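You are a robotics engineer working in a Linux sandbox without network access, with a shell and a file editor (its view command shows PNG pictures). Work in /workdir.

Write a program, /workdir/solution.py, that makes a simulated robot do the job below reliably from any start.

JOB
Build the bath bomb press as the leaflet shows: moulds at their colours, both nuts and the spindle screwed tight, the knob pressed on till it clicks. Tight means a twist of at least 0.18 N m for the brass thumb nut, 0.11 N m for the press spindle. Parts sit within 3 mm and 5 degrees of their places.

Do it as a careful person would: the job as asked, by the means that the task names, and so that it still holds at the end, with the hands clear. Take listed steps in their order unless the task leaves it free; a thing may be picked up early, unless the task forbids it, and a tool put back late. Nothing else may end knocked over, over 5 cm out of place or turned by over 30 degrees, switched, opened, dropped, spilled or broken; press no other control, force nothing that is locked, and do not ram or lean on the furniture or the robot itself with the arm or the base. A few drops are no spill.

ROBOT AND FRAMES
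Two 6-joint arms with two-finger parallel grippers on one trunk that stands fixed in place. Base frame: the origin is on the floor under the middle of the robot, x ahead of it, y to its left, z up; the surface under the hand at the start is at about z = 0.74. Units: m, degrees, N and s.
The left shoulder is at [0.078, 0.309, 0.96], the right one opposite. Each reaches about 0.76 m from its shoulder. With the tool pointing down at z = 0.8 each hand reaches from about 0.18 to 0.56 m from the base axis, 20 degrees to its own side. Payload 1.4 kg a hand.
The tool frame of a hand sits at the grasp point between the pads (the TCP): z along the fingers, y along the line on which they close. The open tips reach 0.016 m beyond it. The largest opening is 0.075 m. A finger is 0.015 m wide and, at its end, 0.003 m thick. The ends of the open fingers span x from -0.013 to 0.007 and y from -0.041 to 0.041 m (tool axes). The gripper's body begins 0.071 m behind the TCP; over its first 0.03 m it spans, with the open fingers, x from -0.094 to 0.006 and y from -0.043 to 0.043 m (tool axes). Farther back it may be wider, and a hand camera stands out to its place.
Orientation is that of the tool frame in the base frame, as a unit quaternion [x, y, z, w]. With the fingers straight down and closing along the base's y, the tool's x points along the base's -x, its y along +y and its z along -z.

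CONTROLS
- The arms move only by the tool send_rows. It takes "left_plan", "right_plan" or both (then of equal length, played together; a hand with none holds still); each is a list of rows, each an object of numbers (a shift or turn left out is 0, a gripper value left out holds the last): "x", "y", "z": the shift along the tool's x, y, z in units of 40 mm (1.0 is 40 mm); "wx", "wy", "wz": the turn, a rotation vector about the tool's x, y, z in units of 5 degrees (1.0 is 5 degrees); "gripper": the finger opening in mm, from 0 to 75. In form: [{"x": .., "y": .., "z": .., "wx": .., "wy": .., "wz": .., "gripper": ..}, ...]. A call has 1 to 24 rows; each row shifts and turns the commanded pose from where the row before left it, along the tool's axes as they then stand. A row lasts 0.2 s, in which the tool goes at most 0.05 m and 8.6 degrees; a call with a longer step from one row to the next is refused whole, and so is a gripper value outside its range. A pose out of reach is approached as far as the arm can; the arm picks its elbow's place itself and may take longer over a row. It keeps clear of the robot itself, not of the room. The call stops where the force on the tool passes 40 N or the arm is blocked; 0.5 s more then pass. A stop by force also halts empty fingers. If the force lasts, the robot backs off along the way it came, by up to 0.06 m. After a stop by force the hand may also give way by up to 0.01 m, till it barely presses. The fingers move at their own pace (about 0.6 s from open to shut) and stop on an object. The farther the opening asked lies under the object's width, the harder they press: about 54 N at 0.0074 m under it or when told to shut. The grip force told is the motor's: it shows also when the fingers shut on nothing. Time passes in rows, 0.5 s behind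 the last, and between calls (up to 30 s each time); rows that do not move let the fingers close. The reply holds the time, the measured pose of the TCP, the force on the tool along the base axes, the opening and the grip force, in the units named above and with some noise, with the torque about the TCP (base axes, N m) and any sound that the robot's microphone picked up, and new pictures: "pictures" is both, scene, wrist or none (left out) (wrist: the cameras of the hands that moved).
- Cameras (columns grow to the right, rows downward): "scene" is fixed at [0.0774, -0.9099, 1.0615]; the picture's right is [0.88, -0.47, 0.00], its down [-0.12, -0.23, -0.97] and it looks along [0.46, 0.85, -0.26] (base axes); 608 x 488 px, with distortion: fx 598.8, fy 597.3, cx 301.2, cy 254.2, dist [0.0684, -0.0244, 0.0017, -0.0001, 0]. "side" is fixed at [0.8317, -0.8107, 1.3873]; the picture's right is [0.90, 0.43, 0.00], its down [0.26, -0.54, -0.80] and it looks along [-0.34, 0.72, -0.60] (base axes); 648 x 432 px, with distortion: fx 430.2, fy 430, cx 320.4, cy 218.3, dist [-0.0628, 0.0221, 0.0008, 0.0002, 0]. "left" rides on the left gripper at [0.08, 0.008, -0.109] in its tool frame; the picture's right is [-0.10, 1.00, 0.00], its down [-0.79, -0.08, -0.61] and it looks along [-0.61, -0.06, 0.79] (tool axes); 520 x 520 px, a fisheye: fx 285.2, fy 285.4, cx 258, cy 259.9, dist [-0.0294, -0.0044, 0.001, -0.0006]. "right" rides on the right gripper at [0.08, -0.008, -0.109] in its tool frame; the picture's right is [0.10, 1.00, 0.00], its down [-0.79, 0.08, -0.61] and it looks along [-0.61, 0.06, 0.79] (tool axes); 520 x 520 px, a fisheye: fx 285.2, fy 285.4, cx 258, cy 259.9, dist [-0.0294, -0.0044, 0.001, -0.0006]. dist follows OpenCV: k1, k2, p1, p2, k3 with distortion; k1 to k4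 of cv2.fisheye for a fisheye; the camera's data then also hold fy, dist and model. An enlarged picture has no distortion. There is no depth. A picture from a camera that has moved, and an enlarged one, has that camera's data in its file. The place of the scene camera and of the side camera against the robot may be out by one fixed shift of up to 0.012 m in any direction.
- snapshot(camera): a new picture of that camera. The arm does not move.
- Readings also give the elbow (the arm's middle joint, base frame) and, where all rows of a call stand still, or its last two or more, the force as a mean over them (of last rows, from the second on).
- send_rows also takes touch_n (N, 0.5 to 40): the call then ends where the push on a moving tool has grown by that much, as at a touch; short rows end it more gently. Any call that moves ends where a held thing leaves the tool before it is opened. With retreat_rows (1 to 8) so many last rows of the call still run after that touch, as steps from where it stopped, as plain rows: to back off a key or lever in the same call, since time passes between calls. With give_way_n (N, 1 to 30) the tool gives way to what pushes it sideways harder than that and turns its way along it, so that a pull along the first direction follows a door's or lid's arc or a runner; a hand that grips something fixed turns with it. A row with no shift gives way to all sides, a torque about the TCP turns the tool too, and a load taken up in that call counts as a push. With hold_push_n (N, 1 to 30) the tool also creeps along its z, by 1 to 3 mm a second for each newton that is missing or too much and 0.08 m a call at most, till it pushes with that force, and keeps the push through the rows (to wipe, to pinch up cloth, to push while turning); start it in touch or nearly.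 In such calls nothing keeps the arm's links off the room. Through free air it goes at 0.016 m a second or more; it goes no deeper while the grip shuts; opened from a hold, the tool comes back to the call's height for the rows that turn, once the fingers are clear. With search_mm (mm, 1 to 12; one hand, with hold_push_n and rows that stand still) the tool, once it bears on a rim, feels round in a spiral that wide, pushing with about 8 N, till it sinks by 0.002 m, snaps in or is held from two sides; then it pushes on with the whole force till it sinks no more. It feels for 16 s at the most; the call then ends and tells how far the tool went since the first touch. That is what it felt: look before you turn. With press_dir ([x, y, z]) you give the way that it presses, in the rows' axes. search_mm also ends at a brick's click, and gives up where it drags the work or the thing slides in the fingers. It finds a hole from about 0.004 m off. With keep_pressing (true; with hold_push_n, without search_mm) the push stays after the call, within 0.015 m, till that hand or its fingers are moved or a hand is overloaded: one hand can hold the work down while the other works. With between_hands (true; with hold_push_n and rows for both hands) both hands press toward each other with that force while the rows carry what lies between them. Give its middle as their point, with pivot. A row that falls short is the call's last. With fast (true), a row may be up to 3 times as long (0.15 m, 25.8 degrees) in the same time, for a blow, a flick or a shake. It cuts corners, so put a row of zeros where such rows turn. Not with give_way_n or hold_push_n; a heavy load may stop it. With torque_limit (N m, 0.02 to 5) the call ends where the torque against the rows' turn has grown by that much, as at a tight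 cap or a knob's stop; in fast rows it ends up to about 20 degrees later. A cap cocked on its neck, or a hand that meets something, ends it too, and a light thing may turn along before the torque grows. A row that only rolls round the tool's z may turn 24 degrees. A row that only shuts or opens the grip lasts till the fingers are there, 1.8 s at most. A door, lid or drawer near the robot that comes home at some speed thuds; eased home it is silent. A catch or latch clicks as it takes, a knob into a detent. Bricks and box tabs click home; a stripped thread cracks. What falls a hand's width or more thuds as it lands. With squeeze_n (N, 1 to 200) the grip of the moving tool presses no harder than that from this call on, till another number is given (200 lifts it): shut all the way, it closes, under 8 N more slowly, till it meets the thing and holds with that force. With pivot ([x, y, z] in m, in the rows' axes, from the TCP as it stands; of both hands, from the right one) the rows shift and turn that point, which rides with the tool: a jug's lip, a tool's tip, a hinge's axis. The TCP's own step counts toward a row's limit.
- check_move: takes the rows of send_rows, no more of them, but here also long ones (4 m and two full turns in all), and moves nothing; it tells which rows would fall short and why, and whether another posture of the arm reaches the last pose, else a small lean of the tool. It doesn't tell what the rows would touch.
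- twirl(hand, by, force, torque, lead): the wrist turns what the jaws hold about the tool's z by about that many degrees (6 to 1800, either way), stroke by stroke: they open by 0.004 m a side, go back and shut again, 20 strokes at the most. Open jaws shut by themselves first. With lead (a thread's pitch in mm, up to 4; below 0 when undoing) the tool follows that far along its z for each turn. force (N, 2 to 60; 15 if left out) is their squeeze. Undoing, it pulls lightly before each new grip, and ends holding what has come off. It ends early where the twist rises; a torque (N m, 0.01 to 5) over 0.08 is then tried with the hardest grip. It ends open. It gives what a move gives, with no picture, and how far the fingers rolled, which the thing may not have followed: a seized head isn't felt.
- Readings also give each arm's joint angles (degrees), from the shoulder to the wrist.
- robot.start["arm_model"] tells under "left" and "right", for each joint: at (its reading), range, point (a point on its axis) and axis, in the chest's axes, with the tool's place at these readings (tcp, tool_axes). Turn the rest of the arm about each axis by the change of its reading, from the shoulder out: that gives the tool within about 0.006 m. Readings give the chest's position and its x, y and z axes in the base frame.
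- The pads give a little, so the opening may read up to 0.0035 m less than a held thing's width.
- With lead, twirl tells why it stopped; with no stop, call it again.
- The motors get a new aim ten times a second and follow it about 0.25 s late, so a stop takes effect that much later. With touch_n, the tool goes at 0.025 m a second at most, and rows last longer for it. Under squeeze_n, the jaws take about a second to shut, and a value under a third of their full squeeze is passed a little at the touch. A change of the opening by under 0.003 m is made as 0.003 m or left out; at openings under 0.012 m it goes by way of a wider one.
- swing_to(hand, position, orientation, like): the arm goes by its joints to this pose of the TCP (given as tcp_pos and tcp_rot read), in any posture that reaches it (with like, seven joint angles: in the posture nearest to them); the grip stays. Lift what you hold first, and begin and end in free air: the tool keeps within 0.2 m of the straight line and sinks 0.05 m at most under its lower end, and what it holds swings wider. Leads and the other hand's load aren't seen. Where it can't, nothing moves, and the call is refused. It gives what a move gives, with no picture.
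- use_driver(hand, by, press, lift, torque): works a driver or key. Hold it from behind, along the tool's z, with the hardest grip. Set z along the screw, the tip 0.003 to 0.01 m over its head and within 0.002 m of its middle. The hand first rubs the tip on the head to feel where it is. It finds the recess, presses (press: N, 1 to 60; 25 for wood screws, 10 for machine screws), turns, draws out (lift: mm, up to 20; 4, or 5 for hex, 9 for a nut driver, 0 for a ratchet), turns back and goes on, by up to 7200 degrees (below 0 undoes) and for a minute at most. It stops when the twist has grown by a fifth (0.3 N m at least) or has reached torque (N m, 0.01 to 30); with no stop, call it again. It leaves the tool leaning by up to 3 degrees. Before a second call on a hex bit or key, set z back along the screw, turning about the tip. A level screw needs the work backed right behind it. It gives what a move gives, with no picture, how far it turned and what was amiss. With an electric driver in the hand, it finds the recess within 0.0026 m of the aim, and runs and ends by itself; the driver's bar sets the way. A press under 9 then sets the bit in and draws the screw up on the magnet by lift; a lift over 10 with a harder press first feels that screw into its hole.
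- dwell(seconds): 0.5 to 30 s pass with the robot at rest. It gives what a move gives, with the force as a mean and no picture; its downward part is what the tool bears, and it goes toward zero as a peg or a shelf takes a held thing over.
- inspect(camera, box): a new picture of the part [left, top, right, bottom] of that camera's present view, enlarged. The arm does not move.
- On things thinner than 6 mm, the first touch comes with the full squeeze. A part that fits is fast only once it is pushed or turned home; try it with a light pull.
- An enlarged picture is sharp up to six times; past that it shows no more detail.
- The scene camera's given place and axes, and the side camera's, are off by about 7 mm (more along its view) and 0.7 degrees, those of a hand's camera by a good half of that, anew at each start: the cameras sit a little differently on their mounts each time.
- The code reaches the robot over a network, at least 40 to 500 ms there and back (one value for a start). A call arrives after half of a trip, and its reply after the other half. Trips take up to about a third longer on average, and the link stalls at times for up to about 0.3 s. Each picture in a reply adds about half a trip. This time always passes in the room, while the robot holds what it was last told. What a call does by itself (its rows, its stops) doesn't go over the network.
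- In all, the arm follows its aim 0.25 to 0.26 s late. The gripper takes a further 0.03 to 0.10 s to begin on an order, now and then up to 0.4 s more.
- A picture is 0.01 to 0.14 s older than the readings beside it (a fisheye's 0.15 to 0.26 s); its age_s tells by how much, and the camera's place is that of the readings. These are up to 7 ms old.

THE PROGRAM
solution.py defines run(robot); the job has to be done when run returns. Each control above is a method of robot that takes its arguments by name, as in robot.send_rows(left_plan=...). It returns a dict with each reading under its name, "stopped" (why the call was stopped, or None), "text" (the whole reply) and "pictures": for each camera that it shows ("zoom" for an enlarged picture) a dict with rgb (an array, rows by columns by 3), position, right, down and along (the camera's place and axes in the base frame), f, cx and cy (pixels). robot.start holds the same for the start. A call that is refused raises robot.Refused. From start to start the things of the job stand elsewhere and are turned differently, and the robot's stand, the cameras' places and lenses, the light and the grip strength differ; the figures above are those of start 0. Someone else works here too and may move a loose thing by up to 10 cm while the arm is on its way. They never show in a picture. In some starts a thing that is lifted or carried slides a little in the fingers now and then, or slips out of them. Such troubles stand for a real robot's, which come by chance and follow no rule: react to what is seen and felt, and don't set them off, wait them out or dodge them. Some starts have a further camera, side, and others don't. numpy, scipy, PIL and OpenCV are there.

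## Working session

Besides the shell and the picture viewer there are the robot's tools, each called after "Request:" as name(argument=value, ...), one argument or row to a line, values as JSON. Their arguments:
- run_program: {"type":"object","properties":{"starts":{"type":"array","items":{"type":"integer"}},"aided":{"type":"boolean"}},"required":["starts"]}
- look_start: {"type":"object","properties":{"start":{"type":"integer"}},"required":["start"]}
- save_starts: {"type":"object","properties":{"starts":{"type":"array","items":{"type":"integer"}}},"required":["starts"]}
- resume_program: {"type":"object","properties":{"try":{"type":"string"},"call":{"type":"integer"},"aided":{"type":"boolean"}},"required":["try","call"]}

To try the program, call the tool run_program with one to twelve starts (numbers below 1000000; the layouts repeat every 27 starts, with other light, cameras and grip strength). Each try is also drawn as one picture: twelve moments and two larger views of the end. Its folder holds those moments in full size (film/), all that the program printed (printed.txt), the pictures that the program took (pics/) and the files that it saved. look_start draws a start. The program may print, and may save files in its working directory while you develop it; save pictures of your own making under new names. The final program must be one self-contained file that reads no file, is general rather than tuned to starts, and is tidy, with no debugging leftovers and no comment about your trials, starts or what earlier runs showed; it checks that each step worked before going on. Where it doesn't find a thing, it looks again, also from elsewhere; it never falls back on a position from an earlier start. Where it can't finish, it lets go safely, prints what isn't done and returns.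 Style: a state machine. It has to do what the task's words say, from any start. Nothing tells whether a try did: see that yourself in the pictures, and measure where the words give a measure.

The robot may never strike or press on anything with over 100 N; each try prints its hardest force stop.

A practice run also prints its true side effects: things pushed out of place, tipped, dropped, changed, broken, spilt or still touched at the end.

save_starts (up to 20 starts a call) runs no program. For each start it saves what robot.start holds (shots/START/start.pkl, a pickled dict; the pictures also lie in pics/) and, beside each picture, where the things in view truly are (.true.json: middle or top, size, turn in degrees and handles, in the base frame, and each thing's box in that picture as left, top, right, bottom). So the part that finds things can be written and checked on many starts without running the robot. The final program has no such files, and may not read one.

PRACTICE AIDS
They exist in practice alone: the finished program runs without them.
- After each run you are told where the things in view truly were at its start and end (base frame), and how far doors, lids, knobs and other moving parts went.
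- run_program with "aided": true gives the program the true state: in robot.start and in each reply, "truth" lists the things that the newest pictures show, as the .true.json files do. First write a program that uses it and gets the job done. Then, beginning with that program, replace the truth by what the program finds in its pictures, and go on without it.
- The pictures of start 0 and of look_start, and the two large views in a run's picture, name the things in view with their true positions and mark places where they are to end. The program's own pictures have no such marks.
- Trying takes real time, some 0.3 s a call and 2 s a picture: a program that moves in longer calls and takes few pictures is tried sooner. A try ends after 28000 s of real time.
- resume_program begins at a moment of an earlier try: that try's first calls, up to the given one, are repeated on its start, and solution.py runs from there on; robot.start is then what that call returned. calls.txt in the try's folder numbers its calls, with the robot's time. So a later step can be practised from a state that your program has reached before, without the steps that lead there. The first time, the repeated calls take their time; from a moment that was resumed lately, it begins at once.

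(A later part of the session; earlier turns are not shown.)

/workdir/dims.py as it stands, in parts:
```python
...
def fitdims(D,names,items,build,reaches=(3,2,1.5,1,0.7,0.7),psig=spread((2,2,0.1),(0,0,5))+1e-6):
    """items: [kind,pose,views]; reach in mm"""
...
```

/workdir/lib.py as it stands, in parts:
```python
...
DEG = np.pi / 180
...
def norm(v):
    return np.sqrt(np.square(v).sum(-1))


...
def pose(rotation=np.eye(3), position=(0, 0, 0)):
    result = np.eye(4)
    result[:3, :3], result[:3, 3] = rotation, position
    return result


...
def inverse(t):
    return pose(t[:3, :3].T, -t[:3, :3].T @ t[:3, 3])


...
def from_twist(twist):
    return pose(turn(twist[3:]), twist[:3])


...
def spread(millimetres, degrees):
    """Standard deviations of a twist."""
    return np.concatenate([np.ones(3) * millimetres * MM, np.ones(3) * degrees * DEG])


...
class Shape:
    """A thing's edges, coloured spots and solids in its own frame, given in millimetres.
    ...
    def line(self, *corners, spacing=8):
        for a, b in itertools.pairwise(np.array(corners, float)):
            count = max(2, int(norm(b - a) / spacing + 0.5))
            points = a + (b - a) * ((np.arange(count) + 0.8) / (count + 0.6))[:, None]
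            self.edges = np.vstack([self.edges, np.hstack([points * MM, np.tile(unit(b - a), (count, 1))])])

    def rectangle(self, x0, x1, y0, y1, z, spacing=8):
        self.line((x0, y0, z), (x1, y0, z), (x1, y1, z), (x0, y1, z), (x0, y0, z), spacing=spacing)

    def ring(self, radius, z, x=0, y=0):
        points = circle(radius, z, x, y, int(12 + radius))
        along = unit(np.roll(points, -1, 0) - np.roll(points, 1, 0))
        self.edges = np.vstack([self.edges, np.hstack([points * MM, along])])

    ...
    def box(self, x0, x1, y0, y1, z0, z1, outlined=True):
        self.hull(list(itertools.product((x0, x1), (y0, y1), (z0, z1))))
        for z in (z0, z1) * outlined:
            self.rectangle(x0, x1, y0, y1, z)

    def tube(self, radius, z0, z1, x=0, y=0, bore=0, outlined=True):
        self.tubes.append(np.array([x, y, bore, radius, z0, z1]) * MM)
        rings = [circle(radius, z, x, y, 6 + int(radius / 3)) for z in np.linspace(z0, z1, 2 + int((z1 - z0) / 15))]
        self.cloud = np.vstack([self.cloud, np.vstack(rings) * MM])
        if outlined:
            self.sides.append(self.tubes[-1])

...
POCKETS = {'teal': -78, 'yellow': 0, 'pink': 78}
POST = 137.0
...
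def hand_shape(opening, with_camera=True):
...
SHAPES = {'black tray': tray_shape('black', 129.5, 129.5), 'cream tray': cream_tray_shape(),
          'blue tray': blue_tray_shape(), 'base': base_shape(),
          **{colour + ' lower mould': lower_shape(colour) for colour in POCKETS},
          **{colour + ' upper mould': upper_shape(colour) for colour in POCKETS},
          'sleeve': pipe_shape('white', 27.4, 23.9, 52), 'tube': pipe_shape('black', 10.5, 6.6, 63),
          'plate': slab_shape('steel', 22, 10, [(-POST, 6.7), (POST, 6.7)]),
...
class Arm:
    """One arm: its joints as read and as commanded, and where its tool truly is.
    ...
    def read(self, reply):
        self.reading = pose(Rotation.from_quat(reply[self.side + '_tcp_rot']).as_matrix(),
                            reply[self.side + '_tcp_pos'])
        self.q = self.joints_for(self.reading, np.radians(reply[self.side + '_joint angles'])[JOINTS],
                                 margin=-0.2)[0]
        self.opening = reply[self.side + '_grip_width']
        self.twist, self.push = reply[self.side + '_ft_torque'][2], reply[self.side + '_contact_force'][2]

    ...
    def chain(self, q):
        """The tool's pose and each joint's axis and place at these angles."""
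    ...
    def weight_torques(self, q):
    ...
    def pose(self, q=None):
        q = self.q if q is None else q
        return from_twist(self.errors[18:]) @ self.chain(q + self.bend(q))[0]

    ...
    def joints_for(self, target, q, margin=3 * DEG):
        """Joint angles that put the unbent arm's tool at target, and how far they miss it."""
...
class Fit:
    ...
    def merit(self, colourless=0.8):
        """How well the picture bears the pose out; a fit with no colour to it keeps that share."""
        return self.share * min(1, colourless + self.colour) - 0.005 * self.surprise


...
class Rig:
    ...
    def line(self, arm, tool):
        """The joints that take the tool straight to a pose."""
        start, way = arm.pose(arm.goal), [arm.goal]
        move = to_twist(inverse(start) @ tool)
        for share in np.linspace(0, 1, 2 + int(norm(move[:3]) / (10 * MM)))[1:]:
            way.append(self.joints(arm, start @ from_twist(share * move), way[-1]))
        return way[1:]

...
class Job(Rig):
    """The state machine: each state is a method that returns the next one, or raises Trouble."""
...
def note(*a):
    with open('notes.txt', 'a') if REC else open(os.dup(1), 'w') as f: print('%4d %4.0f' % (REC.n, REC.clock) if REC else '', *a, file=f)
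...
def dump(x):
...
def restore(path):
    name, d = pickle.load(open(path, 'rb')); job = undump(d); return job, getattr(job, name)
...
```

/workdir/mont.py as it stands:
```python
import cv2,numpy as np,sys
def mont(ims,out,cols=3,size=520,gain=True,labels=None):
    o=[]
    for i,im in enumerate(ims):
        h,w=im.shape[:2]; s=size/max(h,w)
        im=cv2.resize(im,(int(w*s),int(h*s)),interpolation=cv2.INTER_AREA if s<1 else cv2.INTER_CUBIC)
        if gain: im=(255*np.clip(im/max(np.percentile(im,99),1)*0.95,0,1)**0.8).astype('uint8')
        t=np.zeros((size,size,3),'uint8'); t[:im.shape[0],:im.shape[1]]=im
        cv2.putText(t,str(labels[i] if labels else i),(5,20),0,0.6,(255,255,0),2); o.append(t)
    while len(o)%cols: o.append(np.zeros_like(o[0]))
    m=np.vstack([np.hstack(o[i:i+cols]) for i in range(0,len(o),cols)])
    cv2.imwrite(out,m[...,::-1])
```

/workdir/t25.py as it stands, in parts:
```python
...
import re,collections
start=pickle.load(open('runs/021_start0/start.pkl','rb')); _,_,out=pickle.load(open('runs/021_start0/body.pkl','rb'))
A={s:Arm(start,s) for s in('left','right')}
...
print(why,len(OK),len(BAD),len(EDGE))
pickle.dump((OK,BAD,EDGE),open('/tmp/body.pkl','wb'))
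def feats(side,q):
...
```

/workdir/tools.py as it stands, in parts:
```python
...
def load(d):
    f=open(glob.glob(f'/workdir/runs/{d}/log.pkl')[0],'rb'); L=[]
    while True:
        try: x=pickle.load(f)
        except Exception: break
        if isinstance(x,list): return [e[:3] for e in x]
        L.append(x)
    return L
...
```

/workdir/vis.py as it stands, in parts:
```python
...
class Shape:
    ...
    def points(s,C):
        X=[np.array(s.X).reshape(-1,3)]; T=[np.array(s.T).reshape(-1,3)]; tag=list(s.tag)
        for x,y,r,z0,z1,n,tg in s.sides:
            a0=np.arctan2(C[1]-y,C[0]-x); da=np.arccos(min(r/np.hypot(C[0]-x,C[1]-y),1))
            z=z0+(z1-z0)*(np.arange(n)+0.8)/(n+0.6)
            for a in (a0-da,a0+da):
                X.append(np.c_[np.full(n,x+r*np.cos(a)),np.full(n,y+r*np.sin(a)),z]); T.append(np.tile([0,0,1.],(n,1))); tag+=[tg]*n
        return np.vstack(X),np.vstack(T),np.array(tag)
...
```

View /workdir/v/a.png

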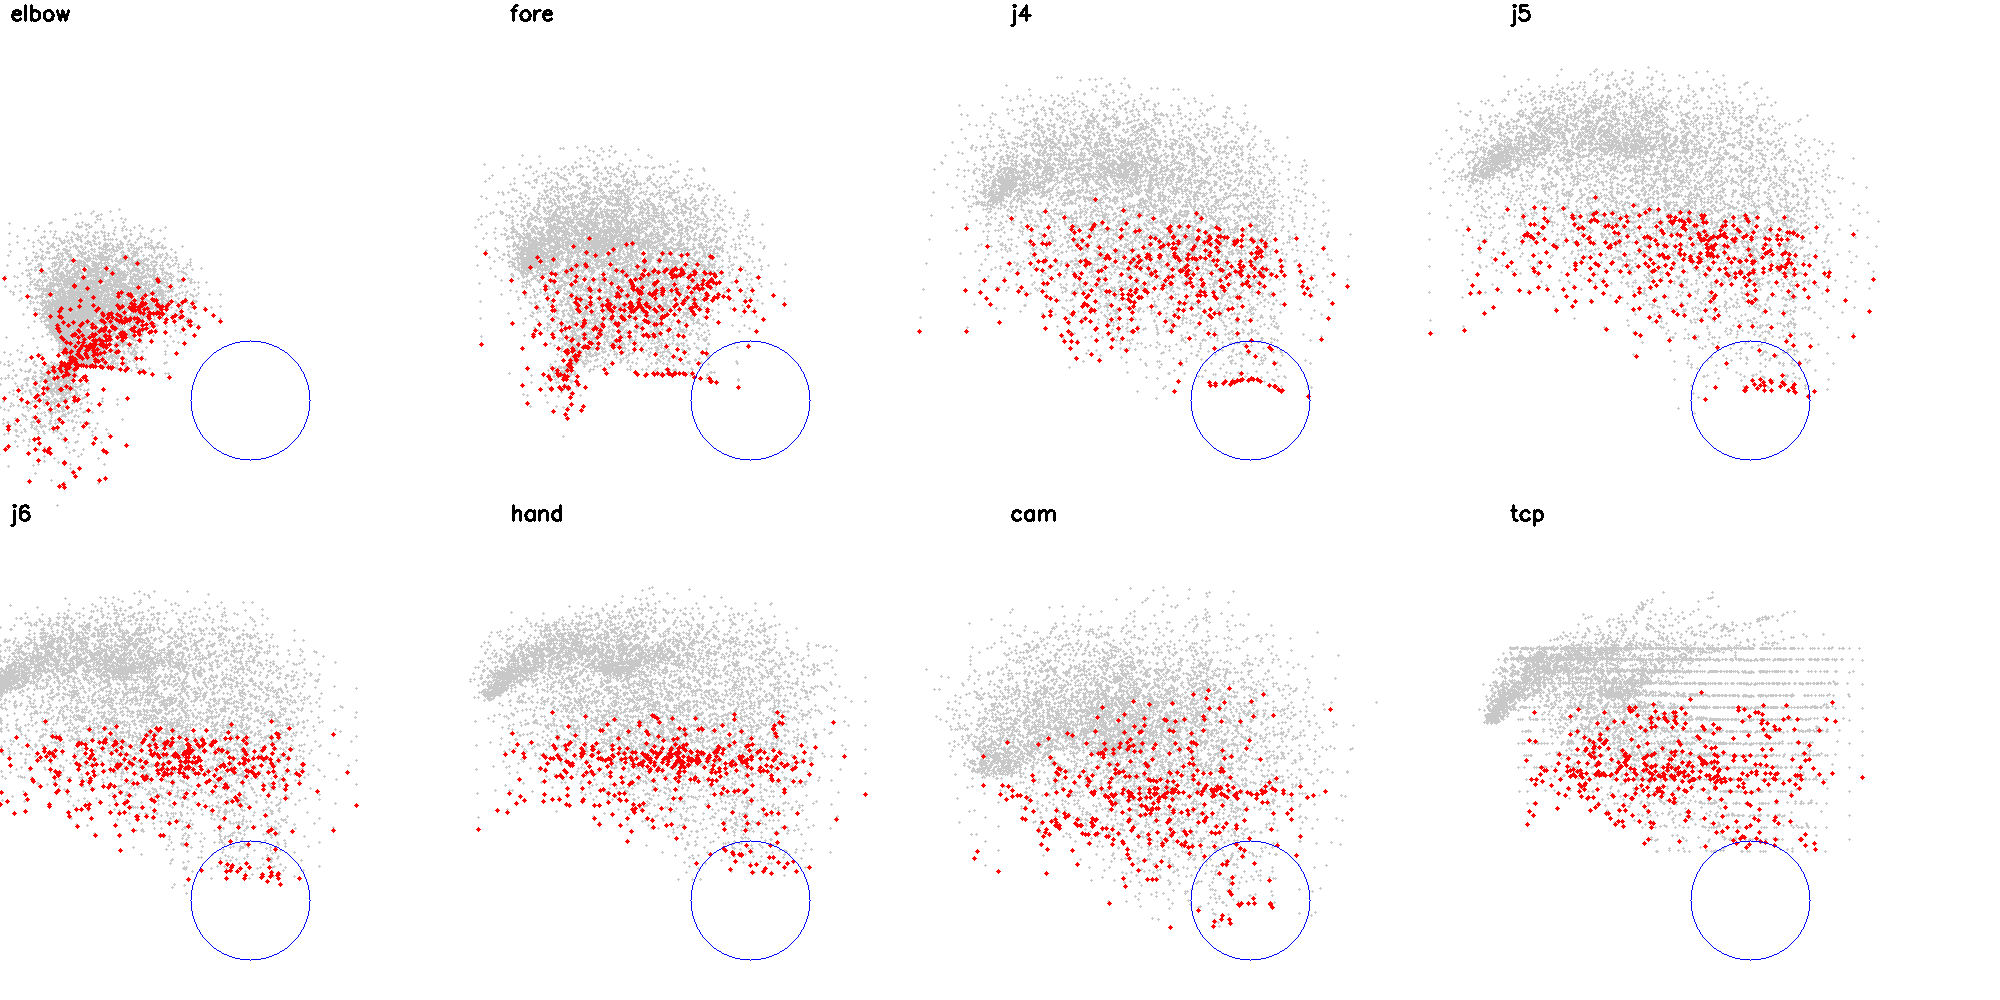

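```bash
cd /workdir && export OMP_NUM_THREADS=1 && cat > t26.py <<'E'
from lib import *
start=pickle.load(open('runs/021_start0/start.pkl','rb')); A={s:Arm(start,s) for s in('left','right')}
OK,BAD,EDGE=pickle.load(open('/tmp/body.pkl','rb')); C=hand_shape(0.075).cloud
To=np.array([A[s].chain(q)[0] for s,q in OK]); Te=np.array([A[s].chain(q)[0] for s,q in EDGE])
Po=np.einsum('nab,mb->nma',To[:,:3,:3],C[::2])+To[:,None,:3,3]; Pe=np.einsum('nab,mb->nma',Te[:,:3,:3],C[::2])+Te[:,None,:3,3]
keep=Po[...,0].min(1)<0.25; Po=Po[keep]
im=np.full((900,1800,3),255,'uint8')
def px(p): return np.column_stack([p[:,0]*2000+100,(1.25-p[:,2])*1600]).astype(int)
for P in Po.reshape(-1,3)[::3][None]:
    u=px(P); u=u[(u[:,0]>0)&(u[:,0]<900)&(u[:,1]>0)&(u[:,1]<900)]; im[u[:,1],u[:,0]]=120
    m=P[(P[:,2]<0.88)]; u=np.column_stack([1350-m[:,1]*1000,800-m[:,0]*2000]).astype(int); u=u[(u[:,0]>900)&(u[:,0]<1800)&(u[:,1]>0)&(u[:,1]<900)]; im[u[:,1],u[:,0]]=120
for x in np.arange(0,0.4,0.05): cv2.line(im,(int(x*2000+100),0),(int(x*2000+100),900),(255,0,0),1); cv2.putText(im,'%.2f'%x,(int(x*2000+100),15),0,0.5,0); cv2.line(im,(900,int(800-x*2000)),(1800,int(800-x*2000)),(255,0,0),1)
for z in np.arange(0.7,1.25,0.05): cv2.line(im,(0,int((1.25-z)*1600)),(900,int((1.25-z)*1600)),(255,0,0),1); cv2.putText(im,'%.2f'%z,(0,int((1.25-z)*1600)),0,0.5,0)
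cv2.imwrite('v/a.png',im)
def d(P,x0,z0): 
    a=np.stack([P[...,0]-x0,P[...,2]-z0],-1); return (norm(np.maximum(a,0))+np.minimum(a.max(-1),0)).min(1)
for x0 in (0.15,0.16,0.17,0.18):
  for z0 in (0.88,0.9,0.91,0.92,0.93,0.95):
    print(x0,z0,np.percentile(d(Pe,x0,z0),[5,25,50,75,85,95])*1000,np.percentile(d(Po,x0,z0),[0,0.3,2])*1000)
E
python t26.py
```

```text
0.15 0.88 [-19.19  -2.33   6.84  14.64  16.99  58.2 ] [-40.08 -27.14 -11.05]
0.15 0.9 [-35.11 -10.29   0.99  13.17  15.09  38.2 ] [-53.15 -41.94 -27.32]
0.15 0.91 [-42.99 -15.8   -0.68  12.42  15.01  28.67] [-62.49 -49.72 -35.13]
0.15 0.92 [-50.85 -22.44  -2.83  10.79  14.3   19.08] [-72.49 -56.55 -41.48]
0.15 0.93 [-57.33 -28.94  -4.96   9.04  13.12  16.13] [-81.92 -64.62 -47.6 ]
0.15 0.95 [-67.5  -36.74 -10.49   4.31  11.97  15.22] [-101.92  -80.46  -61.69]
0.16 0.88 [-20.36  -9.12  -0.24   5.06  10.23  57.67] [-40.08 -31.17 -14.31]
0.16 0.9 [-37.48 -16.52  -5.89   3.56   6.06  38.15] [-54.94 -46.07 -30.05]
0.16 0.91 [-45.11 -20.29  -9.01   3.07   5.08  28.15] [-63.15 -51.94 -37.32]
0.16 0.92 [-52.99 -25.8  -10.68   2.3    4.94  18.15] [-72.49 -59.72 -45.13]
0.16 0.93 [-60.85 -32.44 -12.83   0.72   4.21   8.66] [-82.49 -66.55 -51.48]
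0.16 0.95 [-72.29 -43.9  -18.38  -4.38   2.78   5.68] [-101.92  -82.57  -64.45]
0.17 0.88 [-27.86 -14.77  -8.04  -4.28   7.51  57.67] [-47.64 -31.65 -16.98]
0.17 0.9 [-39.19 -22.33 -13.27  -5.43  -3.34  38.15] [-60.08 -47.14 -31.05]
0.17 0.91 [-47.48 -26.52 -15.89  -6.44  -3.94  28.15] [-64.94 -56.07 -40.05]
0.17 0.92 [-55.11 -30.29 -19.01  -6.93  -4.92  18.15] [-73.15 -61.94 -47.32]
0.17 0.93 [-62.99 -35.8  -20.68  -7.7   -5.06   8.15] [-82.49 -69.72 -55.13]
0.17 0.95 [-77.33 -48.94 -24.96 -11.43  -6.98  -3.9 ] [-101.92  -84.62  -67.6 ]
0.18 0.88 [-33.3  -19.82 -15.9  -13.36   6.89  56.44] [-57.64 -34.52 -20.66]
0.18 0.9 [-40.36 -29.12 -20.24 -14.94 -10.7   37.67] [-60.08 -51.17 -34.31]
0.18 0.91 [-49.19 -32.33 -23.27 -15.43 -13.34  28.15] [-70.08 -57.14 -41.05]
0.18 0.92 [-57.48 -36.52 -25.89 -16.44 -13.94  18.15] [-74.94 -66.07 -50.05]
0.18 0.93 [-65.11 -40.29 -29.01 -16.93 -14.92   8.15] [-83.15 -71.94 -57.32]
0.18 0.95 [-80.85 -52.44 -32.83 -19.28 -15.79 -11.34] [-102.49  -86.55  -71.48]
```

View /workdir/v/a.png

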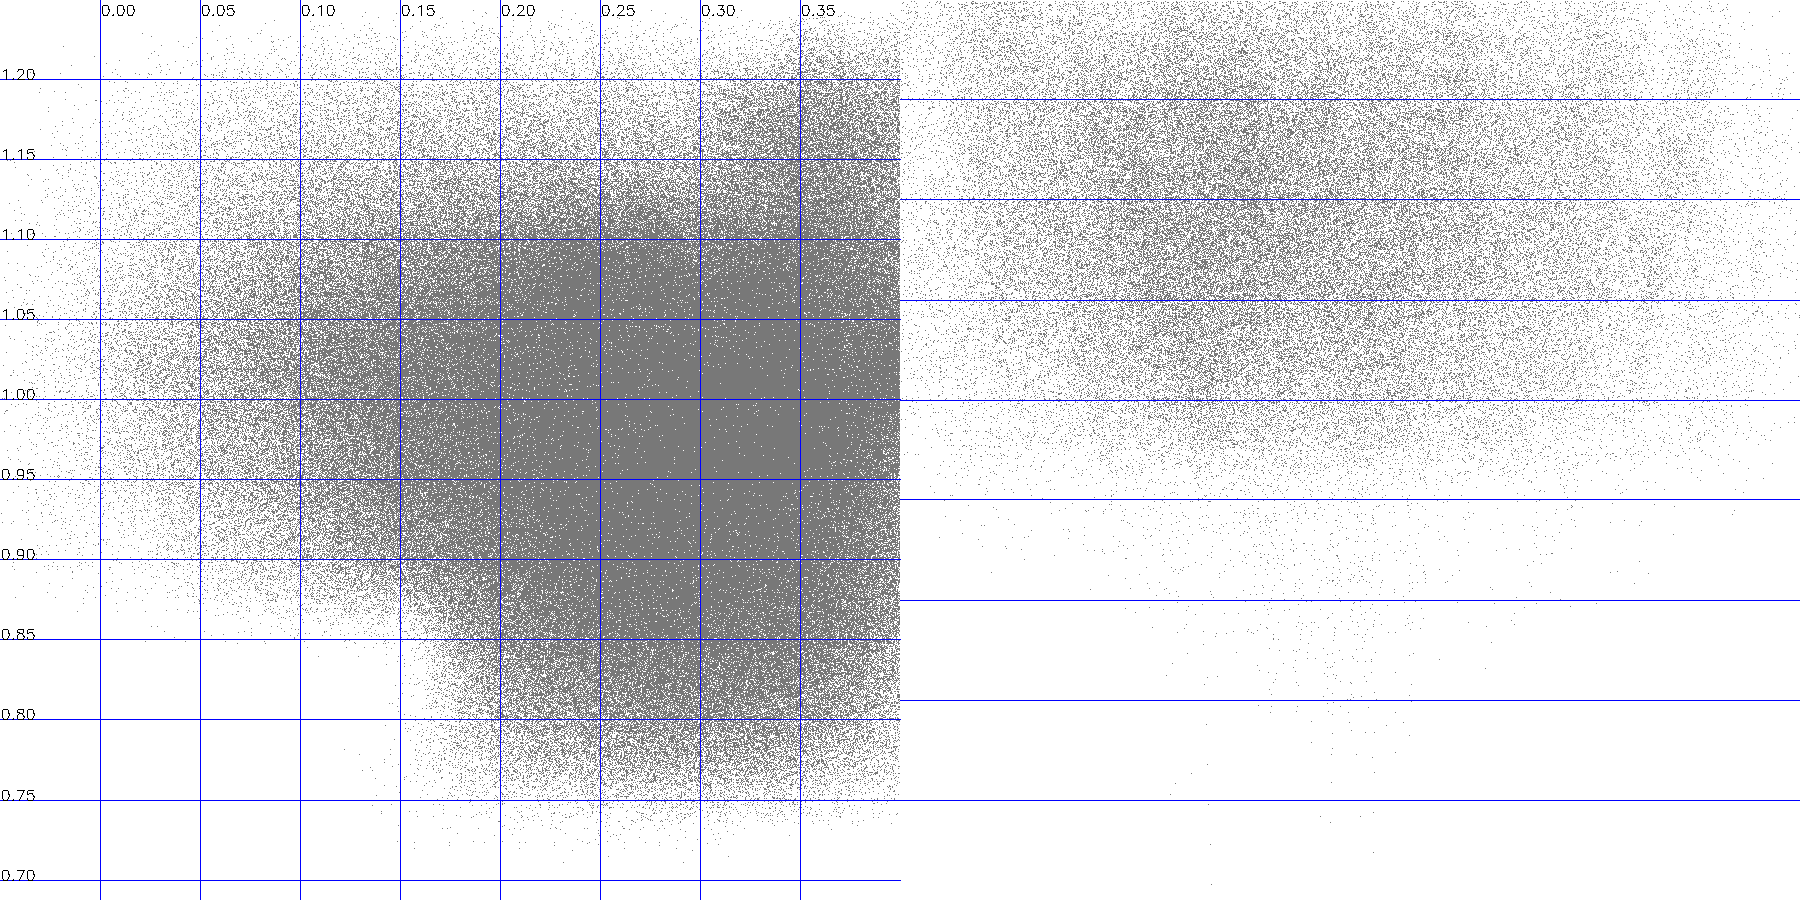

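```bash
cd /workdir && export OMP_NUM_THREADS=1 && cat > t26.py <<'E'
from lib import *
start=pickle.load(open('runs/021_start0/start.pkl','rb')); A={s:Arm(start,s) for s in('left','right')}
OK,BAD,EDGE=pickle.load(open('/tmp/body.pkl','rb')); C=hand_shape(0.06).cloud; print(len(C))
Te=np.array([A[s].chain(q)[0] for s,q in EDGE]); Pe=np.einsum('nab,mb->nma',Te[:,:3,:3],C)+Te[:,None,:3,3]
def d(P,x0,z0): return np.maximum(P[...,0]-x0,P[...,2]-z0).min(1)
for x0,z0 in (0.16,0.86),(0.165,0.865),(0.165,0.875),(0.17,0.88):
    e=d(Pe,x0,z0); print(x0,z0,np.percentile(e,[5,25,50,75,80,85,90,95])*1000)
e=d(Pe,0.165,0.875)
for i in np.flatnonzero(e>0.002):
    P=Pe[i]; k=P[:,0].argmin(); s,q=EDGE[i]; b=A[s].points[0]; r=norm(P[:,:2]-b[:2]); j=r.argmin()
    print(s[0],round(e[i]*1000),P[k].round(2),'base r',round(r[j],3),round(P[j,2],2),np.degrees(q).round()) if i%2 else 0
E
python t26.py
```

```text
748
0.16 0.86 [-13.51   0.73   5.26   9.76  12.23  28.51  47.38  75.85]
0.165 0.865 [-18.51  -4.27   0.26   4.76   7.23  23.51  42.38  70.85]
0.165 0.875 [-24.26  -9.83  -1.91   2.87   5.47  14.45  34.94  60.85]
0.17 0.88 [-29.26 -14.83  -6.91  -2.13   0.47   9.45  29.94  55.85]
l 5 [ 0.15 -0.07  0.97] base r 0.225 0.89 [ 57.  12. 127.   9.  62. -29.]
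r 5 [ 0.04 -0.47  1.03] base r 0.07 0.9 [-72.  -7. 151.  61.  49.  57.]
l 15 [0.07 0.22 0.95] base r 0.05 0.94 [ 39. -25. 152.  27.  85.  12.]
l 2 [0.17 0.1  0.82] base r 0.154 0.86 [ 53.  46. 106.  84. 111. -26.]
l 92 [-0.03  0.02  1.17] base r 0.235 1.02 [ 96.   1. 113.  20. 112.  -7.]
l 14 [-0.03 -0.01  1.03] base r 0.249 1.14 [ 80.   5. 116.  45.  98.  90.]
l 47 [0.06 0.32 1.06] base r 0.003 1.07 [-12. -29. 134.  71.  72.  -2.]
l 21 [0.04 0.46 0.99] base r 0.062 0.98 [-52. -20. 137.  80.  60. -93.]
l 39 [0.03 0.16 1.05] base r 0.059 1.01 [ 45. -21. 132.  83. 109.  73.]
r 3 [ 0.13 -0.31  0.93] base r 0.074 0.93 [  3. -34. 152.  54.  71. -82.]
l 38 [0.05 0.46 0.92] base r 0.064 0.93 [-78.   6. 132.  83.  72.  20.]
r 28 [ 0.04 -0.1   1.1 ] base r 0.017 1.06 [ 78. -10. 138.  76. 114.  -4.]
l 53 [0.11 0.32 0.96] base r 0.054 0.96 [-16. -28. 147.  32.  95.   7.]
l 68 [-0.05 -0.05  1.17] base r 0.241 1.04 [ 96.  16.  92.  50. 120.  13.]
r 4 [ 0.14 -0.2   1.01] base r 0.112 0.92 [  1.   3. 140.  53.  62.  41.]
l 17 [0.09 0.32 0.95] base r 0.033 0.93 [  3. -21. 152.  37.  60. -23.]
l 2 [0.1  0.13 1.03] base r 0.149 1.0 [ 61.  18. 110.  66. 103.  13.]
l 64 [0.08 0.23 1.01] base r 0.031 1.11 [  5. -58. 146.  67.  34. -62.]
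r 20 [ 0.05 -0.18  0.97] base r 0.061 0.9 [ 25. -37. 160.  52.  44.  88.]
l 2 [0.14 0.17 0.93] base r 0.113 0.93 [ 40. -22. 150.  28.  67. -43.]
r 33 [-0.04  0.05  1.11] base r 0.245 0.98 [ 97.  21. 100.  73. 111. -63.]
l 6 [0.11 0.29 0.96] base r 0.053 0.96 [ 10.   6. 139.  49.  87.  -8.]
r 29 [ 0.11 -0.27  0.93] base r 0.054 0.97 [  1.  -0. 146.  38.  75.  13.]
r 44 [ 0.09 -0.32  1.01] base r 0.04 1.01 [-13. -18. 141.  51.  74. -17.]
r 27 [-0.07 -0.03  0.97] base r 0.226 0.99 [ 95.   8. 111.  61. 129.  73.]
l 21 [-0.04  0.01  1.09] base r 0.223 0.95 [ 96.   7. 121.  11. 121.   0.]
l 40 [0.08 0.14 0.99] base r 0.045 0.97 [ 53. -41. 148.  35.  69. -15.]
r 64 [-0.04 -0.03  1.02] base r 0.196 1.03 [ 86.   6. 105.  85. 121. 104.]
l 6 [0.09 0.37 0.91] base r 0.042 0.97 [ -5. -48. 157.  63.  41. -71.]
r 8 [-0.02  0.01  1.12] base r 0.243 1.05 [ 95.  11. 113.  49. 105. -56.]
l 73 [0.06 0.35 1.15] base r 0.017 1.11 [ -14.  -57.  142.   83.   41. -103.]
l 6 [0.16 0.12 0.89] base r 0.143 0.96 [ 48.  27. 116.  59.  92. -18.]
l 13 [0.12 0.16 0.96] base r 0.07 0.96 [ 19. -14. 139.  74. 111.  87.]
l 3 [0.15 0.32 1.01] base r 0.092 1.01 [ 19.  22. 134.  63. 127. -13.]
l 2 [0.17 0.21 0.83] base r 0.138 0.84 [ 13.  25. 143.  31.  34.  94.]
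r 31 [-0.05 -0.02  1.1 ] base r 0.243 1.1 [ 97.   2. 127.   2. 129.  33.]
r 53 [-0.07 -0.04  0.99] base r 0.161 1.14 [ 99. -19. 133.  45. 133.  89.]
r 74 [ 0.08 -0.33  1.01] base r 0.03 0.99 [-16. -37. 139.  59.  49. -30.]
r 2 [0.13 0.03 0.94] base r 0.298 0.98 [ 50.  32. 120.  18.  57.  81.]
r 3 [ 0.14 -0.1   0.94] base r 0.175 0.89 [ 41.   9. 131.  47.  62. -86.]
l 39 [0.06 0.26 1.12] base r 0.023 1.13 [ 19. -59. 150.  60. 123.  72.]
l 4 [ 0.16 -0.12  0.96] base r 0.312 1.01 [ 60.  27. 118. -11.  50. -27.]
r 7 [ 0.06 -0.25  0.94] base r 0.052 0.95 [ 11. -29. 158.  33.  89.  28.]
l 59 [0.1  0.27 1.17] base r 0.046 1.18 [ 18. -46. 140.  74. 100. -77.]
r 4 [ 0.16 -0.1   0.88] base r 0.143 0.89 [ 42.  13. 136.  21.  58. -28.]
l 14 [0.08 0.28 1.07] base r 0.028 1.07 [-30. -18. 143.  68.  65.  15.]
r 3 [0.14 0.02 0.98] base r 0.188 0.93 [ 47.   5. 125.  52.  85. 107.]
r 3 [ 0.14 -0.02  0.94] base r 0.245 0.94 [ 42.  30. 136.  -5.  46.  87.]
r 54 [-0.06 -0.04  1.  ] base r 0.238 0.99 [ 96.  14.  97.  68. 127.  56.]
l 2 [-0.07  0.05  0.93] base r 0.214 0.95 [ 97.   4. 123.  48. 132.  74.]
r 7 [ 0.17 -0.34  0.88] base r 0.115 0.88 [-17.   9. 140.  47. 105.  69.]
l 7 [0.17 0.2  0.91] base r 0.123 0.85 [ 40.  30. 120.  70. 100. -33.]
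l 25 [0.1  0.24 0.94] base r 0.047 0.93 [ 11. -26. 153.  25.  86.   8.]
r 7 [ 0.16 -0.27  0.91] base r 0.101 0.92 [  6.  -6. 142.  58. 108.  94.]
r 35 [ 0.1  -0.31  0.95] base r 0.044 0.95 [ 16. -40. 150.  43.  39. -32.]
l 34 [0.1  0.33 0.94] base r 0.052 0.95 [-35. -23. 150.  29.  65.   2.]
l 4 [ 0.09 -0.02  0.92] base r 0.264 0.88 [ 58.  31. 106.  54.  89.  77.]
l 23 [0.   0.18 1.03] base r 0.067 0.97 [ 43. -34. 144.  63.  76.  40.]
l 3 [0.1  0.27 0.98] base r 0.053 0.98 [-21.  -9. 150.  39.  70.  22.]
l 2 [0.12 0.1  0.94] base r 0.153 1.07 [ 43. -11. 147.  28.  65. -69.]
l 5 [0.13 0.23 0.98] base r 0.1 0.98 [ 37.   9. 126.  56.  85.  -6.]
l 81 [0.03 0.21 1.19] base r 0.024 1.09 [ 68. -45. 134.  81. 111. -15.]
l 47 [0.12 0.37 1.12] base r 0.068 0.97 [-19. -35. 147.  67.  60.  72.]
l 84 [0.03 0.18 1.09] base r 0.037 1.04 [ 13. -39. 134.  85.  77.  58.]
l 58 [-0.03 -0.02  1.18] base r 0.198 1.06 [ 95.  10. 100.  55. 110.  -8.]
```

```bash
cd /workdir && export OMP_NUM_THREADS=1 && cat > t27.py <<'E'
from lib import *
from tools import *
import re
D=[]
for run in '020_start36','020_start29','020_start27','020_start51':
    L=load(run); A={s:Arm(L[0][2],s) for s in('left','right')}; C={s:A[s].reading.copy() for s in A}; Q={s:A[s].q for s in A}; S={s:np.zeros(6) for s in A}; ok={s:True for s in A}
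    st={int(l.split()[0]):l.split()[3] for l in open('runs/'+run+'/notes.txt') if ' == ' in l}; state=''
    for i,(n,k,r) in enumerate(L):
        state=st.get(i-1,state)
        if n!='send_rows': continue
        for s in A:
            a=A[s]; a.read(r)
            if s+'_plan' not in k: continue
            for row in k[s+'_plan']:
                C[s]=C[s]@from_twist(np.array([row.get(x,0) for x in('x','y','z','wx','wy','wz')])*spread(40,5)); q=a.joints_for(C[s],Q[s],-0.2)[0]
                S[s]=np.where(abs(q-Q[s])>0.02*DEG,np.sign(q-Q[s]),S[s]); Q[s]=q
            if r['stopped'] or 'out of reach' in r['text']:
                if ok[s]: print(run,i,s,r['stopped'] or 'short')
                ok[s]=False
            if ok[s] and len(k[s+'_plan'])<24 and len(k[s+'_plan'])>1:
                a.held=None; D.append((run,i,s,state,(a.reading-C[s])[:3,3]*1000,(a.q-Q[s])/DEG,S[s].copy(),a.weight_torques(a.q),a.q/DEG,r[s+'_gripper_force']>20,a.reading[:3,3]))
pickle.dump(D,open('/tmp/D.pkl','wb'))
for state in 'survey grasp bring enter lower release set_down screw rewind move_base'.split():
    d=np.array([x[4] for x in D if x[3]==state]); 
    if len(d): print(state,len(d),'|d|',np.percentile(norm(d),[50,90,99,100]),'dz',np.percentile(d[:,2],[0,5,50,95,100]))
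E
python t27.py
```

```text
020_start36 322 left short
020_start36 850 right stopped in row 8 (right hand): the torque grew by the amount asked; the commanded pose is now the measured one
020_start29 203 left short
020_start29 467 right short
020_start27 172 left short
020_start51 135 left short
survey 48 |d| [1.79 3.06 3.62 3.64] dz [-3.03 -2.18  0.29  1.66  2.29]
grasp 214 |d| [ 3.69  8.93 23.34 44.67] dz [-21.16 -10.45   1.73   4.52  40.77]
bring 37 |d| [ 3.34  8.29 10.81 10.84] dz [-10.73  -9.91   1.21   3.2    4.03]
enter 174 |d| [ 3.21 10.63 13.57 14.5 ] dz [-11.94 -10.58  -1.29   3.86   9.15]
lower 44 |d| [ 2.84  5.28  9.8  10.58] dz [-8.16 -4.29  1.38  4.68 10.06]
release 31 |d| [3.12 4.5  5.1  5.15] dz [-4.85 -4.51 -2.69 -0.77 -0.43]
set_down 33 |d| [ 7.22 11.38 18.39 19.06] dz [-12.45 -10.51  -5.97   3.09   4.71]
screw 10 |d| [2.65 3.41 4.05 4.13] dz [-0.12  0.22  1.62  2.89  3.14]
rewind 10 |d| [1.99 2.35 2.7  2.73] dz [-0.68 -0.63  0.41  0.78  0.82]
move_base 50 |d| [12.53 24.43 46.93 47.38] dz [-25.24 -21.98 -10.35   8.52  36.64]
```

```bash
cd /workdir && export OMP_NUM_THREADS=1 && cat > t28.py <<'E'
from lib import *
D=pickle.load(open('/tmp/D.pkl','rb'))
for x in D:
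    if x[3]=='move_base' and x[0][-2:] in('36','27') or norm(x[4])>15 and x[3]!='move_base': print(x[0][-2:],x[1],x[2][0],x[3],x[4].round(),x[10].round(3))
for run in sorted({x[0] for x in D}):
  for s in 'left','right':
    E=[x for x in D if x[0]==run and x[2]==s and not x[9] and x[3] in('grasp','survey','release','rewind') and norm(x[4])<15]
    if len(E)<15: continue
    d=np.array([x[5] for x in E]); S=np.array([x[6] for x in E]); T=np.array([x[7] for x in E]); o=[]
    for j in range(6):
        M=np.column_stack([-S[:,j],np.ones(len(E)),T[:,j]-T[:,j].mean(),-S[:,j]*(abs(T[:,j])-abs(T[:,j]).mean())]); c=np.linalg.lstsq(M,d[:,j],rcond=1e-3)[0]; o.append('%.2f,%.2f,%.2f,%.3f|%.2f'%(*c,np.std(d[:,j]-M@c)))
    print(run[-2:],s[0],len(E),*o,sep='  ')
E
python t28.py
```

```text
36 36 l move_base [ -5.  -1. -21.] [0.49 0.08 0.87]
36 36 r move_base [ -6.  -0. -25.] [ 0.49 -0.2   0.86]
36 37 l move_base [ -3.  -3. -13.] [0.31 0.07 0.87]
36 37 r move_base [ -5.  -2. -12.] [ 0.31 -0.2   0.87]
36 38 l move_base [ -2.  -2. -12.] [0.31 0.14 0.88]
36 38 r move_base [ -4.  -2. -11.] [ 0.31 -0.14  0.87]
36 39 l move_base [-2. -2.  1.] [0.31 0.14 0.85]
36 39 r move_base [-3. -0. -0.] [ 0.31 -0.14  0.85]
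36 41 l move_base [-0.  3. -2.] [0.3  0.14 0.92]
36 41 r move_base [-1. -1. -0.] [ 0.3  -0.14  0.92]
36 373 r grasp [-10.  -4. -19.] [ 0.58 -0.07  0.78]
36 430 r grasp [ -8.  -3. -21.] [ 0.65 -0.12  0.77]
36 577 r grasp [ -3.  -7. -14.] [ 0.31 -0.01  0.94]
36 617 r grasp [ -3.  -9. -13.] [ 0.32 -0.    0.94]
29 401 r grasp [ -7.  -7. -21.] [ 0.58 -0.07  0.79]
29 403 r set_down [ -7. -10. -12.] [ 0.4  -0.08  0.79]
29 405 r set_down [ -9. -11. -12.] [ 0.4  -0.08  0.77]
29 406 r set_down [ -6. -10. -10.] [ 0.4  -0.08  0.77]
29 452 r grasp [ 4. -2. 16.] [ 0.67 -0.15  0.79]
29 454 r grasp [11. -2. 29.] [ 0.68 -0.14  0.79]
29 456 r grasp [18. -1. 41.] [ 0.68 -0.14  0.78]
29 460 r recover [20.  3. 38.] [ 0.67 -0.13  0.78]
29 463 r recover [15.  2. 30.] [ 0.65 -0.13  0.78]
29 466 r recover [12.  1. 23.] [ 0.64 -0.13  0.78]
27 30 l move_base [ -9.   2. -21.] [0.47 0.08 0.86]
27 30 r move_base [-10.  -1. -22.] [ 0.47 -0.2   0.87]
27 31 l move_base [ -7.   0. -13.] [0.3  0.08 0.87]
27 31 r move_base [ -7.  -2. -12.] [ 0.3  -0.2   0.88]
27 32 l move_base [ -7.   1. -12.] [0.3  0.15 0.87]
27 32 r move_base [ -7.  -2. -12.] [ 0.3  -0.13  0.88]
27 33 l move_base [-8.  2.  1.] [0.3  0.15 0.84]
27 33 r move_base [-7. -0.  0.] [ 0.3  -0.13  0.85]
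27 35 l move_base [-0.  1. -3.] [0.28 0.15 0.91]
27 35 r move_base [-0.  0. -2.] [ 0.29 -0.13  0.92]
27  l  35  0.11,0.07,0.00,0.000|0.12  0.36,-0.07,-0.03,0.053|0.28  0.28,0.26,0.06,0.080|0.47  0.11,-0.07,-0.02,-0.207|0.28  0.12,-0.05,0.17,0.597|0.14  0.15,-0.03,8.63,-3.442|0.18
29  l  32  0.09,-0.04,0.00,0.000|0.12  0.30,0.09,-0.02,0.025|0.26  0.11,-0.13,0.24,0.248|0.51  0.12,0.08,-0.16,0.134|0.42  0.12,0.03,0.38,-0.048|0.15  0.12,0.09,-0.00,0.000|0.18
29  r  33  0.12,-0.10,0.00,0.000|0.12  0.25,0.05,0.02,-0.017|0.26  0.09,-0.01,-0.19,0.055|0.51  0.16,-0.03,0.03,-0.155|0.33  0.13,-0.01,0.17,-0.226|0.15  0.14,-0.11,5.79,5.569|0.14
36  l  55  0.12,0.05,0.00,0.000|0.15  0.51,-0.02,-0.05,0.060|0.29  0.04,0.30,0.84,0.001|0.56  0.04,-0.20,-0.48,-0.154|0.39  0.16,0.04,-0.08,0.910|0.14  0.14,0.08,0.69,0.691|0.14
36  r  66  0.12,-0.10,0.00,0.000|0.14  0.30,0.08,-0.01,0.041|0.27  0.21,-0.19,0.08,0.173|0.48  0.16,0.03,0.11,-0.017|0.34  0.19,-0.07,-0.37,-0.247|0.15  0.15,-0.05,-0.92,5.744|0.19
51  l  21  0.14,0.06,0.00,0.000|0.13  0.32,-0.08,-0.04,0.061|0.20  0.03,0.17,0.19,0.045|0.35  0.12,0.01,-0.15,-0.056|0.24  0.10,0.03,0.38,-2.560|0.13  0.07,0.05,-0.00,0.000|0.18
```

```bash
cd /workdir && for s in 27 29 36 51; do echo "--- $s"; awk '$1<=400' runs/020_start$s/notes.txt | grep -A2 '== release' | grep -v -e '^--' -e ' look ' -e shifted | grep -c xxx >/dev/null;  awk '/== release/{n=$5$6; f=1} /seated/{s=$0} / sits /{if(f){sub(/.*seated/,"",s); t=$0; sub(/.*sits/,"",t); print $1,n,s,t; f=0}}' runs/020_start$s/notes.txt | sed 's/  */ /g' | head -13; done; cat dims.py | head -40
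```

```text
--- 27
59 teallower [ 0.1 -0.93 2.39 -0.2 0.1 -0. ] [-1.85 -0.39 2.3 ] 1.4
82 yellowlower [ 0.33 -0.73 -0.2 -0.78 -0.42 0.47] [ 0.17 -1.22 -2.11] 0.7
111 pinklower [-0.95 1.17 0.64 0.29 0.4 0.17] [-0.08 0.36 -1.45] 1.6
134 sleeveleft [-0.07 -0.54 0.27 0.22 -0.22 0.04] [ 0.01 -0.38 0.08] 0.2
159 sleeveleft [-0.39 -0.06 0.36 0.03 0.05 -0.01] [-0.43 -0.18 0.15] 0.5
--- 29
95 teallower [ 0.19 0.16 2.4 -0.24 -0.15 0.17] [ 0.74 -0.33 1.2 ] 2.9
118 yellowlower [ 1.07 -0.78 -0.72 -0.12 -0.18 -0.01] [ 1.45 -0.63 -2.18] 0.9
141 pinklower [ 0.25 -0.54 0.29 0.04 0.02 -0.22] [ 0.39 -0.77 -1.74] 1.3
161 sleeveleft [ 0.66 -1.27 0.53 -0.19 -0.08 0.11] [ 0.77 -1.24 0.35] 0.7
181 sleeveleft [ 0.02 -0.48 0.3 -0.14 0.01 -0.07] [ 0.13 -0.74 -0.05] 0.7
240 sleeveleft [-0.44 -0.58 1.05 -0.44 -0.04 -0.17] [-0.27 -0.59 -0.28] 0.2
264 tealupper [ 0.68 0.67 0.84 0.02 -0.29 -0.21] [1.4 1.23 0.96] 5.8
288 tealupper [ 0.24 0.4 -0.08 0.29 0.01 -0.17] [ 0.16 0.61 -0.48] 0.2
311 yellowupper [-0.38 0.02 0.94 0.05 0.13 -0.12] [-0.36 -0.47 -0.66] 0.5
335 pinkupper [-0.48 0.96 1.4 0.1 -0.18 0.08] [-0.11 0.85 -0.97] 0.2
364 tuberight [ 0.21 -0.67 0.65 0.08 -0.3 -0.3 ] [ 0.14 -0.9 0.99] 0.2
389 tuberight [ 0.48 0.73 0.29 -0.19 -0.1 -0.2 ] [0.52 0.44 0.76] 0.6
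445 plateright [ 0.28 0.46 5.86 1.17 -0.68 -0.27] [ 0.75 -0.03 0.66] [-0.04 -0.02 -1.66] 1.4
--- 36
69 teallower [ 0.46 0.9 -1. -0.19 0.05 0.1 ] [ 0.62 1.58 -2.16] 0.9
95 yellowlower [ 0.01 0.46 -0.47 -0.01 0.1 0.09] [-0.03 0.43 -1.5 ] 1.0
120 pinklower [-0.46 0.06 2.38 -0. 0.19 -0.18] [ 1.08 -0.45 -2.66] 1.3
142 sleeveleft [ 0.13 -0.37 0.33 -0.23 0.22 -0.05] [ 0.27 -0.29 0.18] 0.5
162 sleeveleft [ 0.64 -0.2 0.02 -0.43 -0.3 -0. ] [ 0.71 -0.48 -0.34] 0.9
187 sleeveleft [ 0.23 0.62 0.25 0.06 -0.12 -0.25] [ 0.3 0.61 -0.42] 0.6
215 tealupper [-1.12 -0.63 2.46 -2.05 2.34 -0.29] [-0.65 -0.82 0.44] 0.4
239 yellowupper [ 1.05 0.83 2.18 0.21 -0.47 0.15] [ 1.15 -0.02 -0.82] 0.9
259 pinkupper [ 0.61 -1.43 2.29 0.21 -0.06 -0.02] [ 0.6 -0.94 -0.68] 0.3
285 tuberight [ 0.41 -0.13 0.19 -0.15 0.38 0.11] [ 0.11 -0.27 0.55] 0.2
364 tubeleft [ 0.74 0.72 0.86 0.04 -0.06 -0.39] [1.04 1.14 0.82] 0.3
417 plateright [ 0.8 -0.01 4.15 0.19 -1.26 0.16] [ 0.2 -0.35 0.72] [ 0.89 -0.35 0.35] 2.2
473 barright [-0.57 -2.95 1.8 -1.9 -0.72 0.25] [-2.01 -1.29 -9.17] [-1.66 -0.63 9.76] 4.0
--- 51
63 teallower [ 1.12 0.38 0.25 0.56 0.94 -0.18] [ 0.64 2.05 -3.43] 1.7
85 yellowlower [-0.88 0.19 -1.5 0.41 0.26 0.24] [-2.1 1.07 -4.88] 1.2
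113 pinklower [-1.17 -0.97 -2.38 -0.53 0.82 0.34] [-1.43 -1.53 -4.85] 1.0
from lib import *
from tools import *
def fitdims(D,names,items,build,reaches=(3,2,1.5,1,0.7,0.7),psig=spread((2,2,0.1),(0,0,5))+1e-6):
    """items: [kind,pose,views]; reach in mm"""
    D=dict(D); D0=dict(D); P0=[it[1] for it in items]
    for reach in reaches:
        n=len(names); N=n+6*len(items); H=np.zeros((N,N)); b=np.zeros(N); S=build(D); Sd=[build({**D,k:D[k]+0.002}) for k in names]; R=[]
        for j,(k,T,views) in enumerate(items):
            idx=np.r_[:n,n+6*j:n+6*j+6]
            for v in views:
                Zp=inverse(v.eye)@T; eye=inverse(Zp)[:3,3]; E=S[k].outline(eye); vis=visible(v,S[k],Zp,v.screens+getattr(v,'others',{}).get(j,[]))[0]
                ok=(abs(E[:,None,:3]-vis[None,:,:3]).sum(2)<1e-9).any(1)
                if ok.sum()<10: continue
                px,nr,G=v.trace(Zp,E[ok]); sc=v.focal[0]/norm(Zp[:3,3])*MM; rp=max(1.5,reach*sc); off,st=v.nearest_edges(px,nr,rp)
                W=np.minimum(st/0.4,1)*(st>0.08)/(1+(off/(0.35*rp))**2)/(0.5**2+(0.15*sc)**2); J=np.zeros((len(px),n+6)); J[:,n:]=G
                for a,s in enumerate(Sd):
                    E2=s[k].outline(eye)
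                    if len(E2)==len(E): J[:,a]=((v.project(carry(Zp,E2[ok,:3]))-px)*nr).sum(1)/0.002
                H[np.ix_(idx,idx)]+=J.T@(J*W[:,None]); b[idx]+=J.T@(W*off); R.append(off[st>0.08]/sc)
            q=idx[n:]; H[q,q]+=1/psig**2; b[q]-=to_twist(inverse(P0[j])@T)/psig**2
        H[np.arange(n),np.arange(n)]+=0.25; b[:n]-=0.25*np.array([D[k]-D0[k] for k in names]); d=np.linalg.solve(H,b)
        for a,k in enumerate(names): D[k]+=d[a]
        for j,it in enumerate(items): it[1]=it[1]@from_twist(d[n+6*j:n+6*j+6])
    print('med mm %.2f'%np.median(abs(np.concatenate(R))),{k:round(float(D[k]),2) for k in names})
    return D
def show(v,S,T,sc=1):
    im=cv2.resize(v.rgb,None,fx=sc,fy=sc,interpolation=cv2.INTER_CUBIC); Zp=inverse(v.eye)@T
    for u in v.project(carry(Zp,visible(v,S,Zp,v.screens)[0][:,:3])): cv2.circle(im,tuple(int(x) for x in ((u+0.5)*sc-0.5)*16),20,(255,0,0),-1,cv2.LINE_AA,4)
    return im
```

```bash
cd /workdir && export OMP_NUM_THREADS=1 && cat > rp.py <<'E'
import lib
from lib import *
from tools import *
class End(Exception): pass
class Replay:
    class Refused(Exception): pass
    def __init__(s,L,n,end): s.L=L; s.n=n; s.end=end; s.start=L[0][2]
    def __getattr__(s,name):
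        def f(**k):
            if s.n>=s.end: raise End
            s.n+=1; m,kk,r=s.L[s.n]
            if m!=name or k.get('camera')!=kk.get('camera'): raise End('diverged at %d: %s %s'%(s.n,name,m))
            return r
        return f
def at(run,n,end=10**6,L=None):
    run=run.replace(':','_start'); L=L or load(run)
    if n==0: J=Job(Replay(L,0,end)); return J,J.survey
    f=max(f for f in glob.glob('runs/%s/st/*.pkl'%run) if int(f[-8:-4])<=n); J,state=restore(f); J.robot=Replay(L,int(f[-8:-4]),end)
    for a in J.arms: a.hand.shape=hand_shape(a.opening)
    return J,state
def go(J,state,until=None):
    try:
        while state and not(until and until(J,state)):
            try: state=state()
            except Trouble as e: lib.note('TROUBLE',e); state=J.recover
    except End as e:
        if e.args: print(e)
    return state
def looks(run,a,b,pick=lambda J,v:True):
    """re-absorbs each logged picture from the checkpoints; yields job, view"""
    run=run.replace(':','_start'); L=load(run); got=[]; keep=lib.shown,lib.note; lib.note=lambda *a:None
    cps=sorted(int(f[-8:-4]) for f in glob.glob('runs/%s/st/*.pkl'%run))
    for c,d in zip(cps,cps[1:]):
        if a<=c<b and c:
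            J,state=at(run,c,d,L)
            def sh(rig,v):
                v.eye=v.arm.camera.pose(); v.n=J.robot.n; v.things=[(t.name,t.pose(),t.fit,t is v.arm.held) for t in J.world.things]; v.charts={}; v.side=v.arm.side; v.arm=None; got.append(v)
            lib.shown=sh; go(J,state)
    lib.shown,lib.note=keep; return got
E
cat > t29.py <<'E'
from rp import *
from dims import fitdims
def build(D):
    s=Shape(0.35); s.box(D['x0'],D['x1'],-D['L'],D['L'],D['t'],0)
    for c,y in POCKETS.items():
        s.ring(D['pr'],0,y=y); s.rectangle(D['l0'],D['l1'],y-22,y+22,0)
    for y in(-POST,POST):
        s.tube(D['r1'],0,D['h1'],y=y); s.tube(D['r2'],D['h1'],D['h2'],y=y); s.ring(D['r1'],D['h1'],y=y); s.ring(3.4,D['h2'],y=y)
    return {'base':s}
D=dict(x0=-53.3,x1=42.7,L=160,t=-16.6,pr=28.3,l0=-50.3,l1=-34.3,r1=5.9,h1=97.4,r2=3.9,h2=120)
for run in sys.argv[1:]:
    V=looks(run,30,125); items=[]
    for v in V:
        b=[t for t in v.things if t[0]=='base'][0]
        if b[2] and b[2].merit()>0.55 and norm(b[2].placed[:3,3])<0.27:
            v.others={len(items):[(inverse(v.eye)@t[1],SHAPES[t[0]]) for t in v.things if t[0]!='base']}; items.append(['base',v.eye@b[2].placed,[v]])
    print(run,len(items)); fitdims(D,list(D),items,build,reaches=(2,1.5,1,0.7,0.7),psig=spread(5,2))
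E
sed -i 's/^from rp import \*/from rp import *\nimport sys/' t29.py; (python t29.py 020:51 020:27 > /tmp/a.txt 2>&1 & python t29.py 020:36 020:29 > /tmp/b.txt 2>&1; wait); cat /tmp/a.txt /tmp/b.txt
```

```text
020:51 34
med mm 0.13 {'x0': -53.36, 'x1': 42.21, 'L': 159.77, 't': -17.37, 'pr': 28.44, 'l0': -50.75, 'l1': -35.11, 'r1': 5.89, 'h1': 96.6, 'r2': 3.87, 'h2': 119.38}
020:27 20
med mm 0.13 {'x0': -53.26, 'x1': 43.18, 'L': 160.03, 't': -16.06, 'pr': 28.35, 'l0': -50.33, 'l1': -34.35, 'r1': 5.96, 'h1': 96.8, 'r2': 3.95, 'h2': 120.1}
020:36 20
med mm 0.14 {'x0': -53.42, 'x1': 43.14, 'L': 159.91, 't': -15.74, 'pr': 28.44, 'l0': -50.34, 'l1': -34.37, 'r1': 5.89, 'h1': 96.45, 'r2': 3.65, 'h2': 119.55}
020:29 18
med mm 0.17 {'x0': -53.46, 'x1': 43.29, 'L': 159.9, 't': -14.85, 'pr': 28.33, 'l0': -50.34, 'l1': -34.36, 'r1': 6.0, 'h1': 96.35, 'r2': 3.81, 'h2': 119.28}
```

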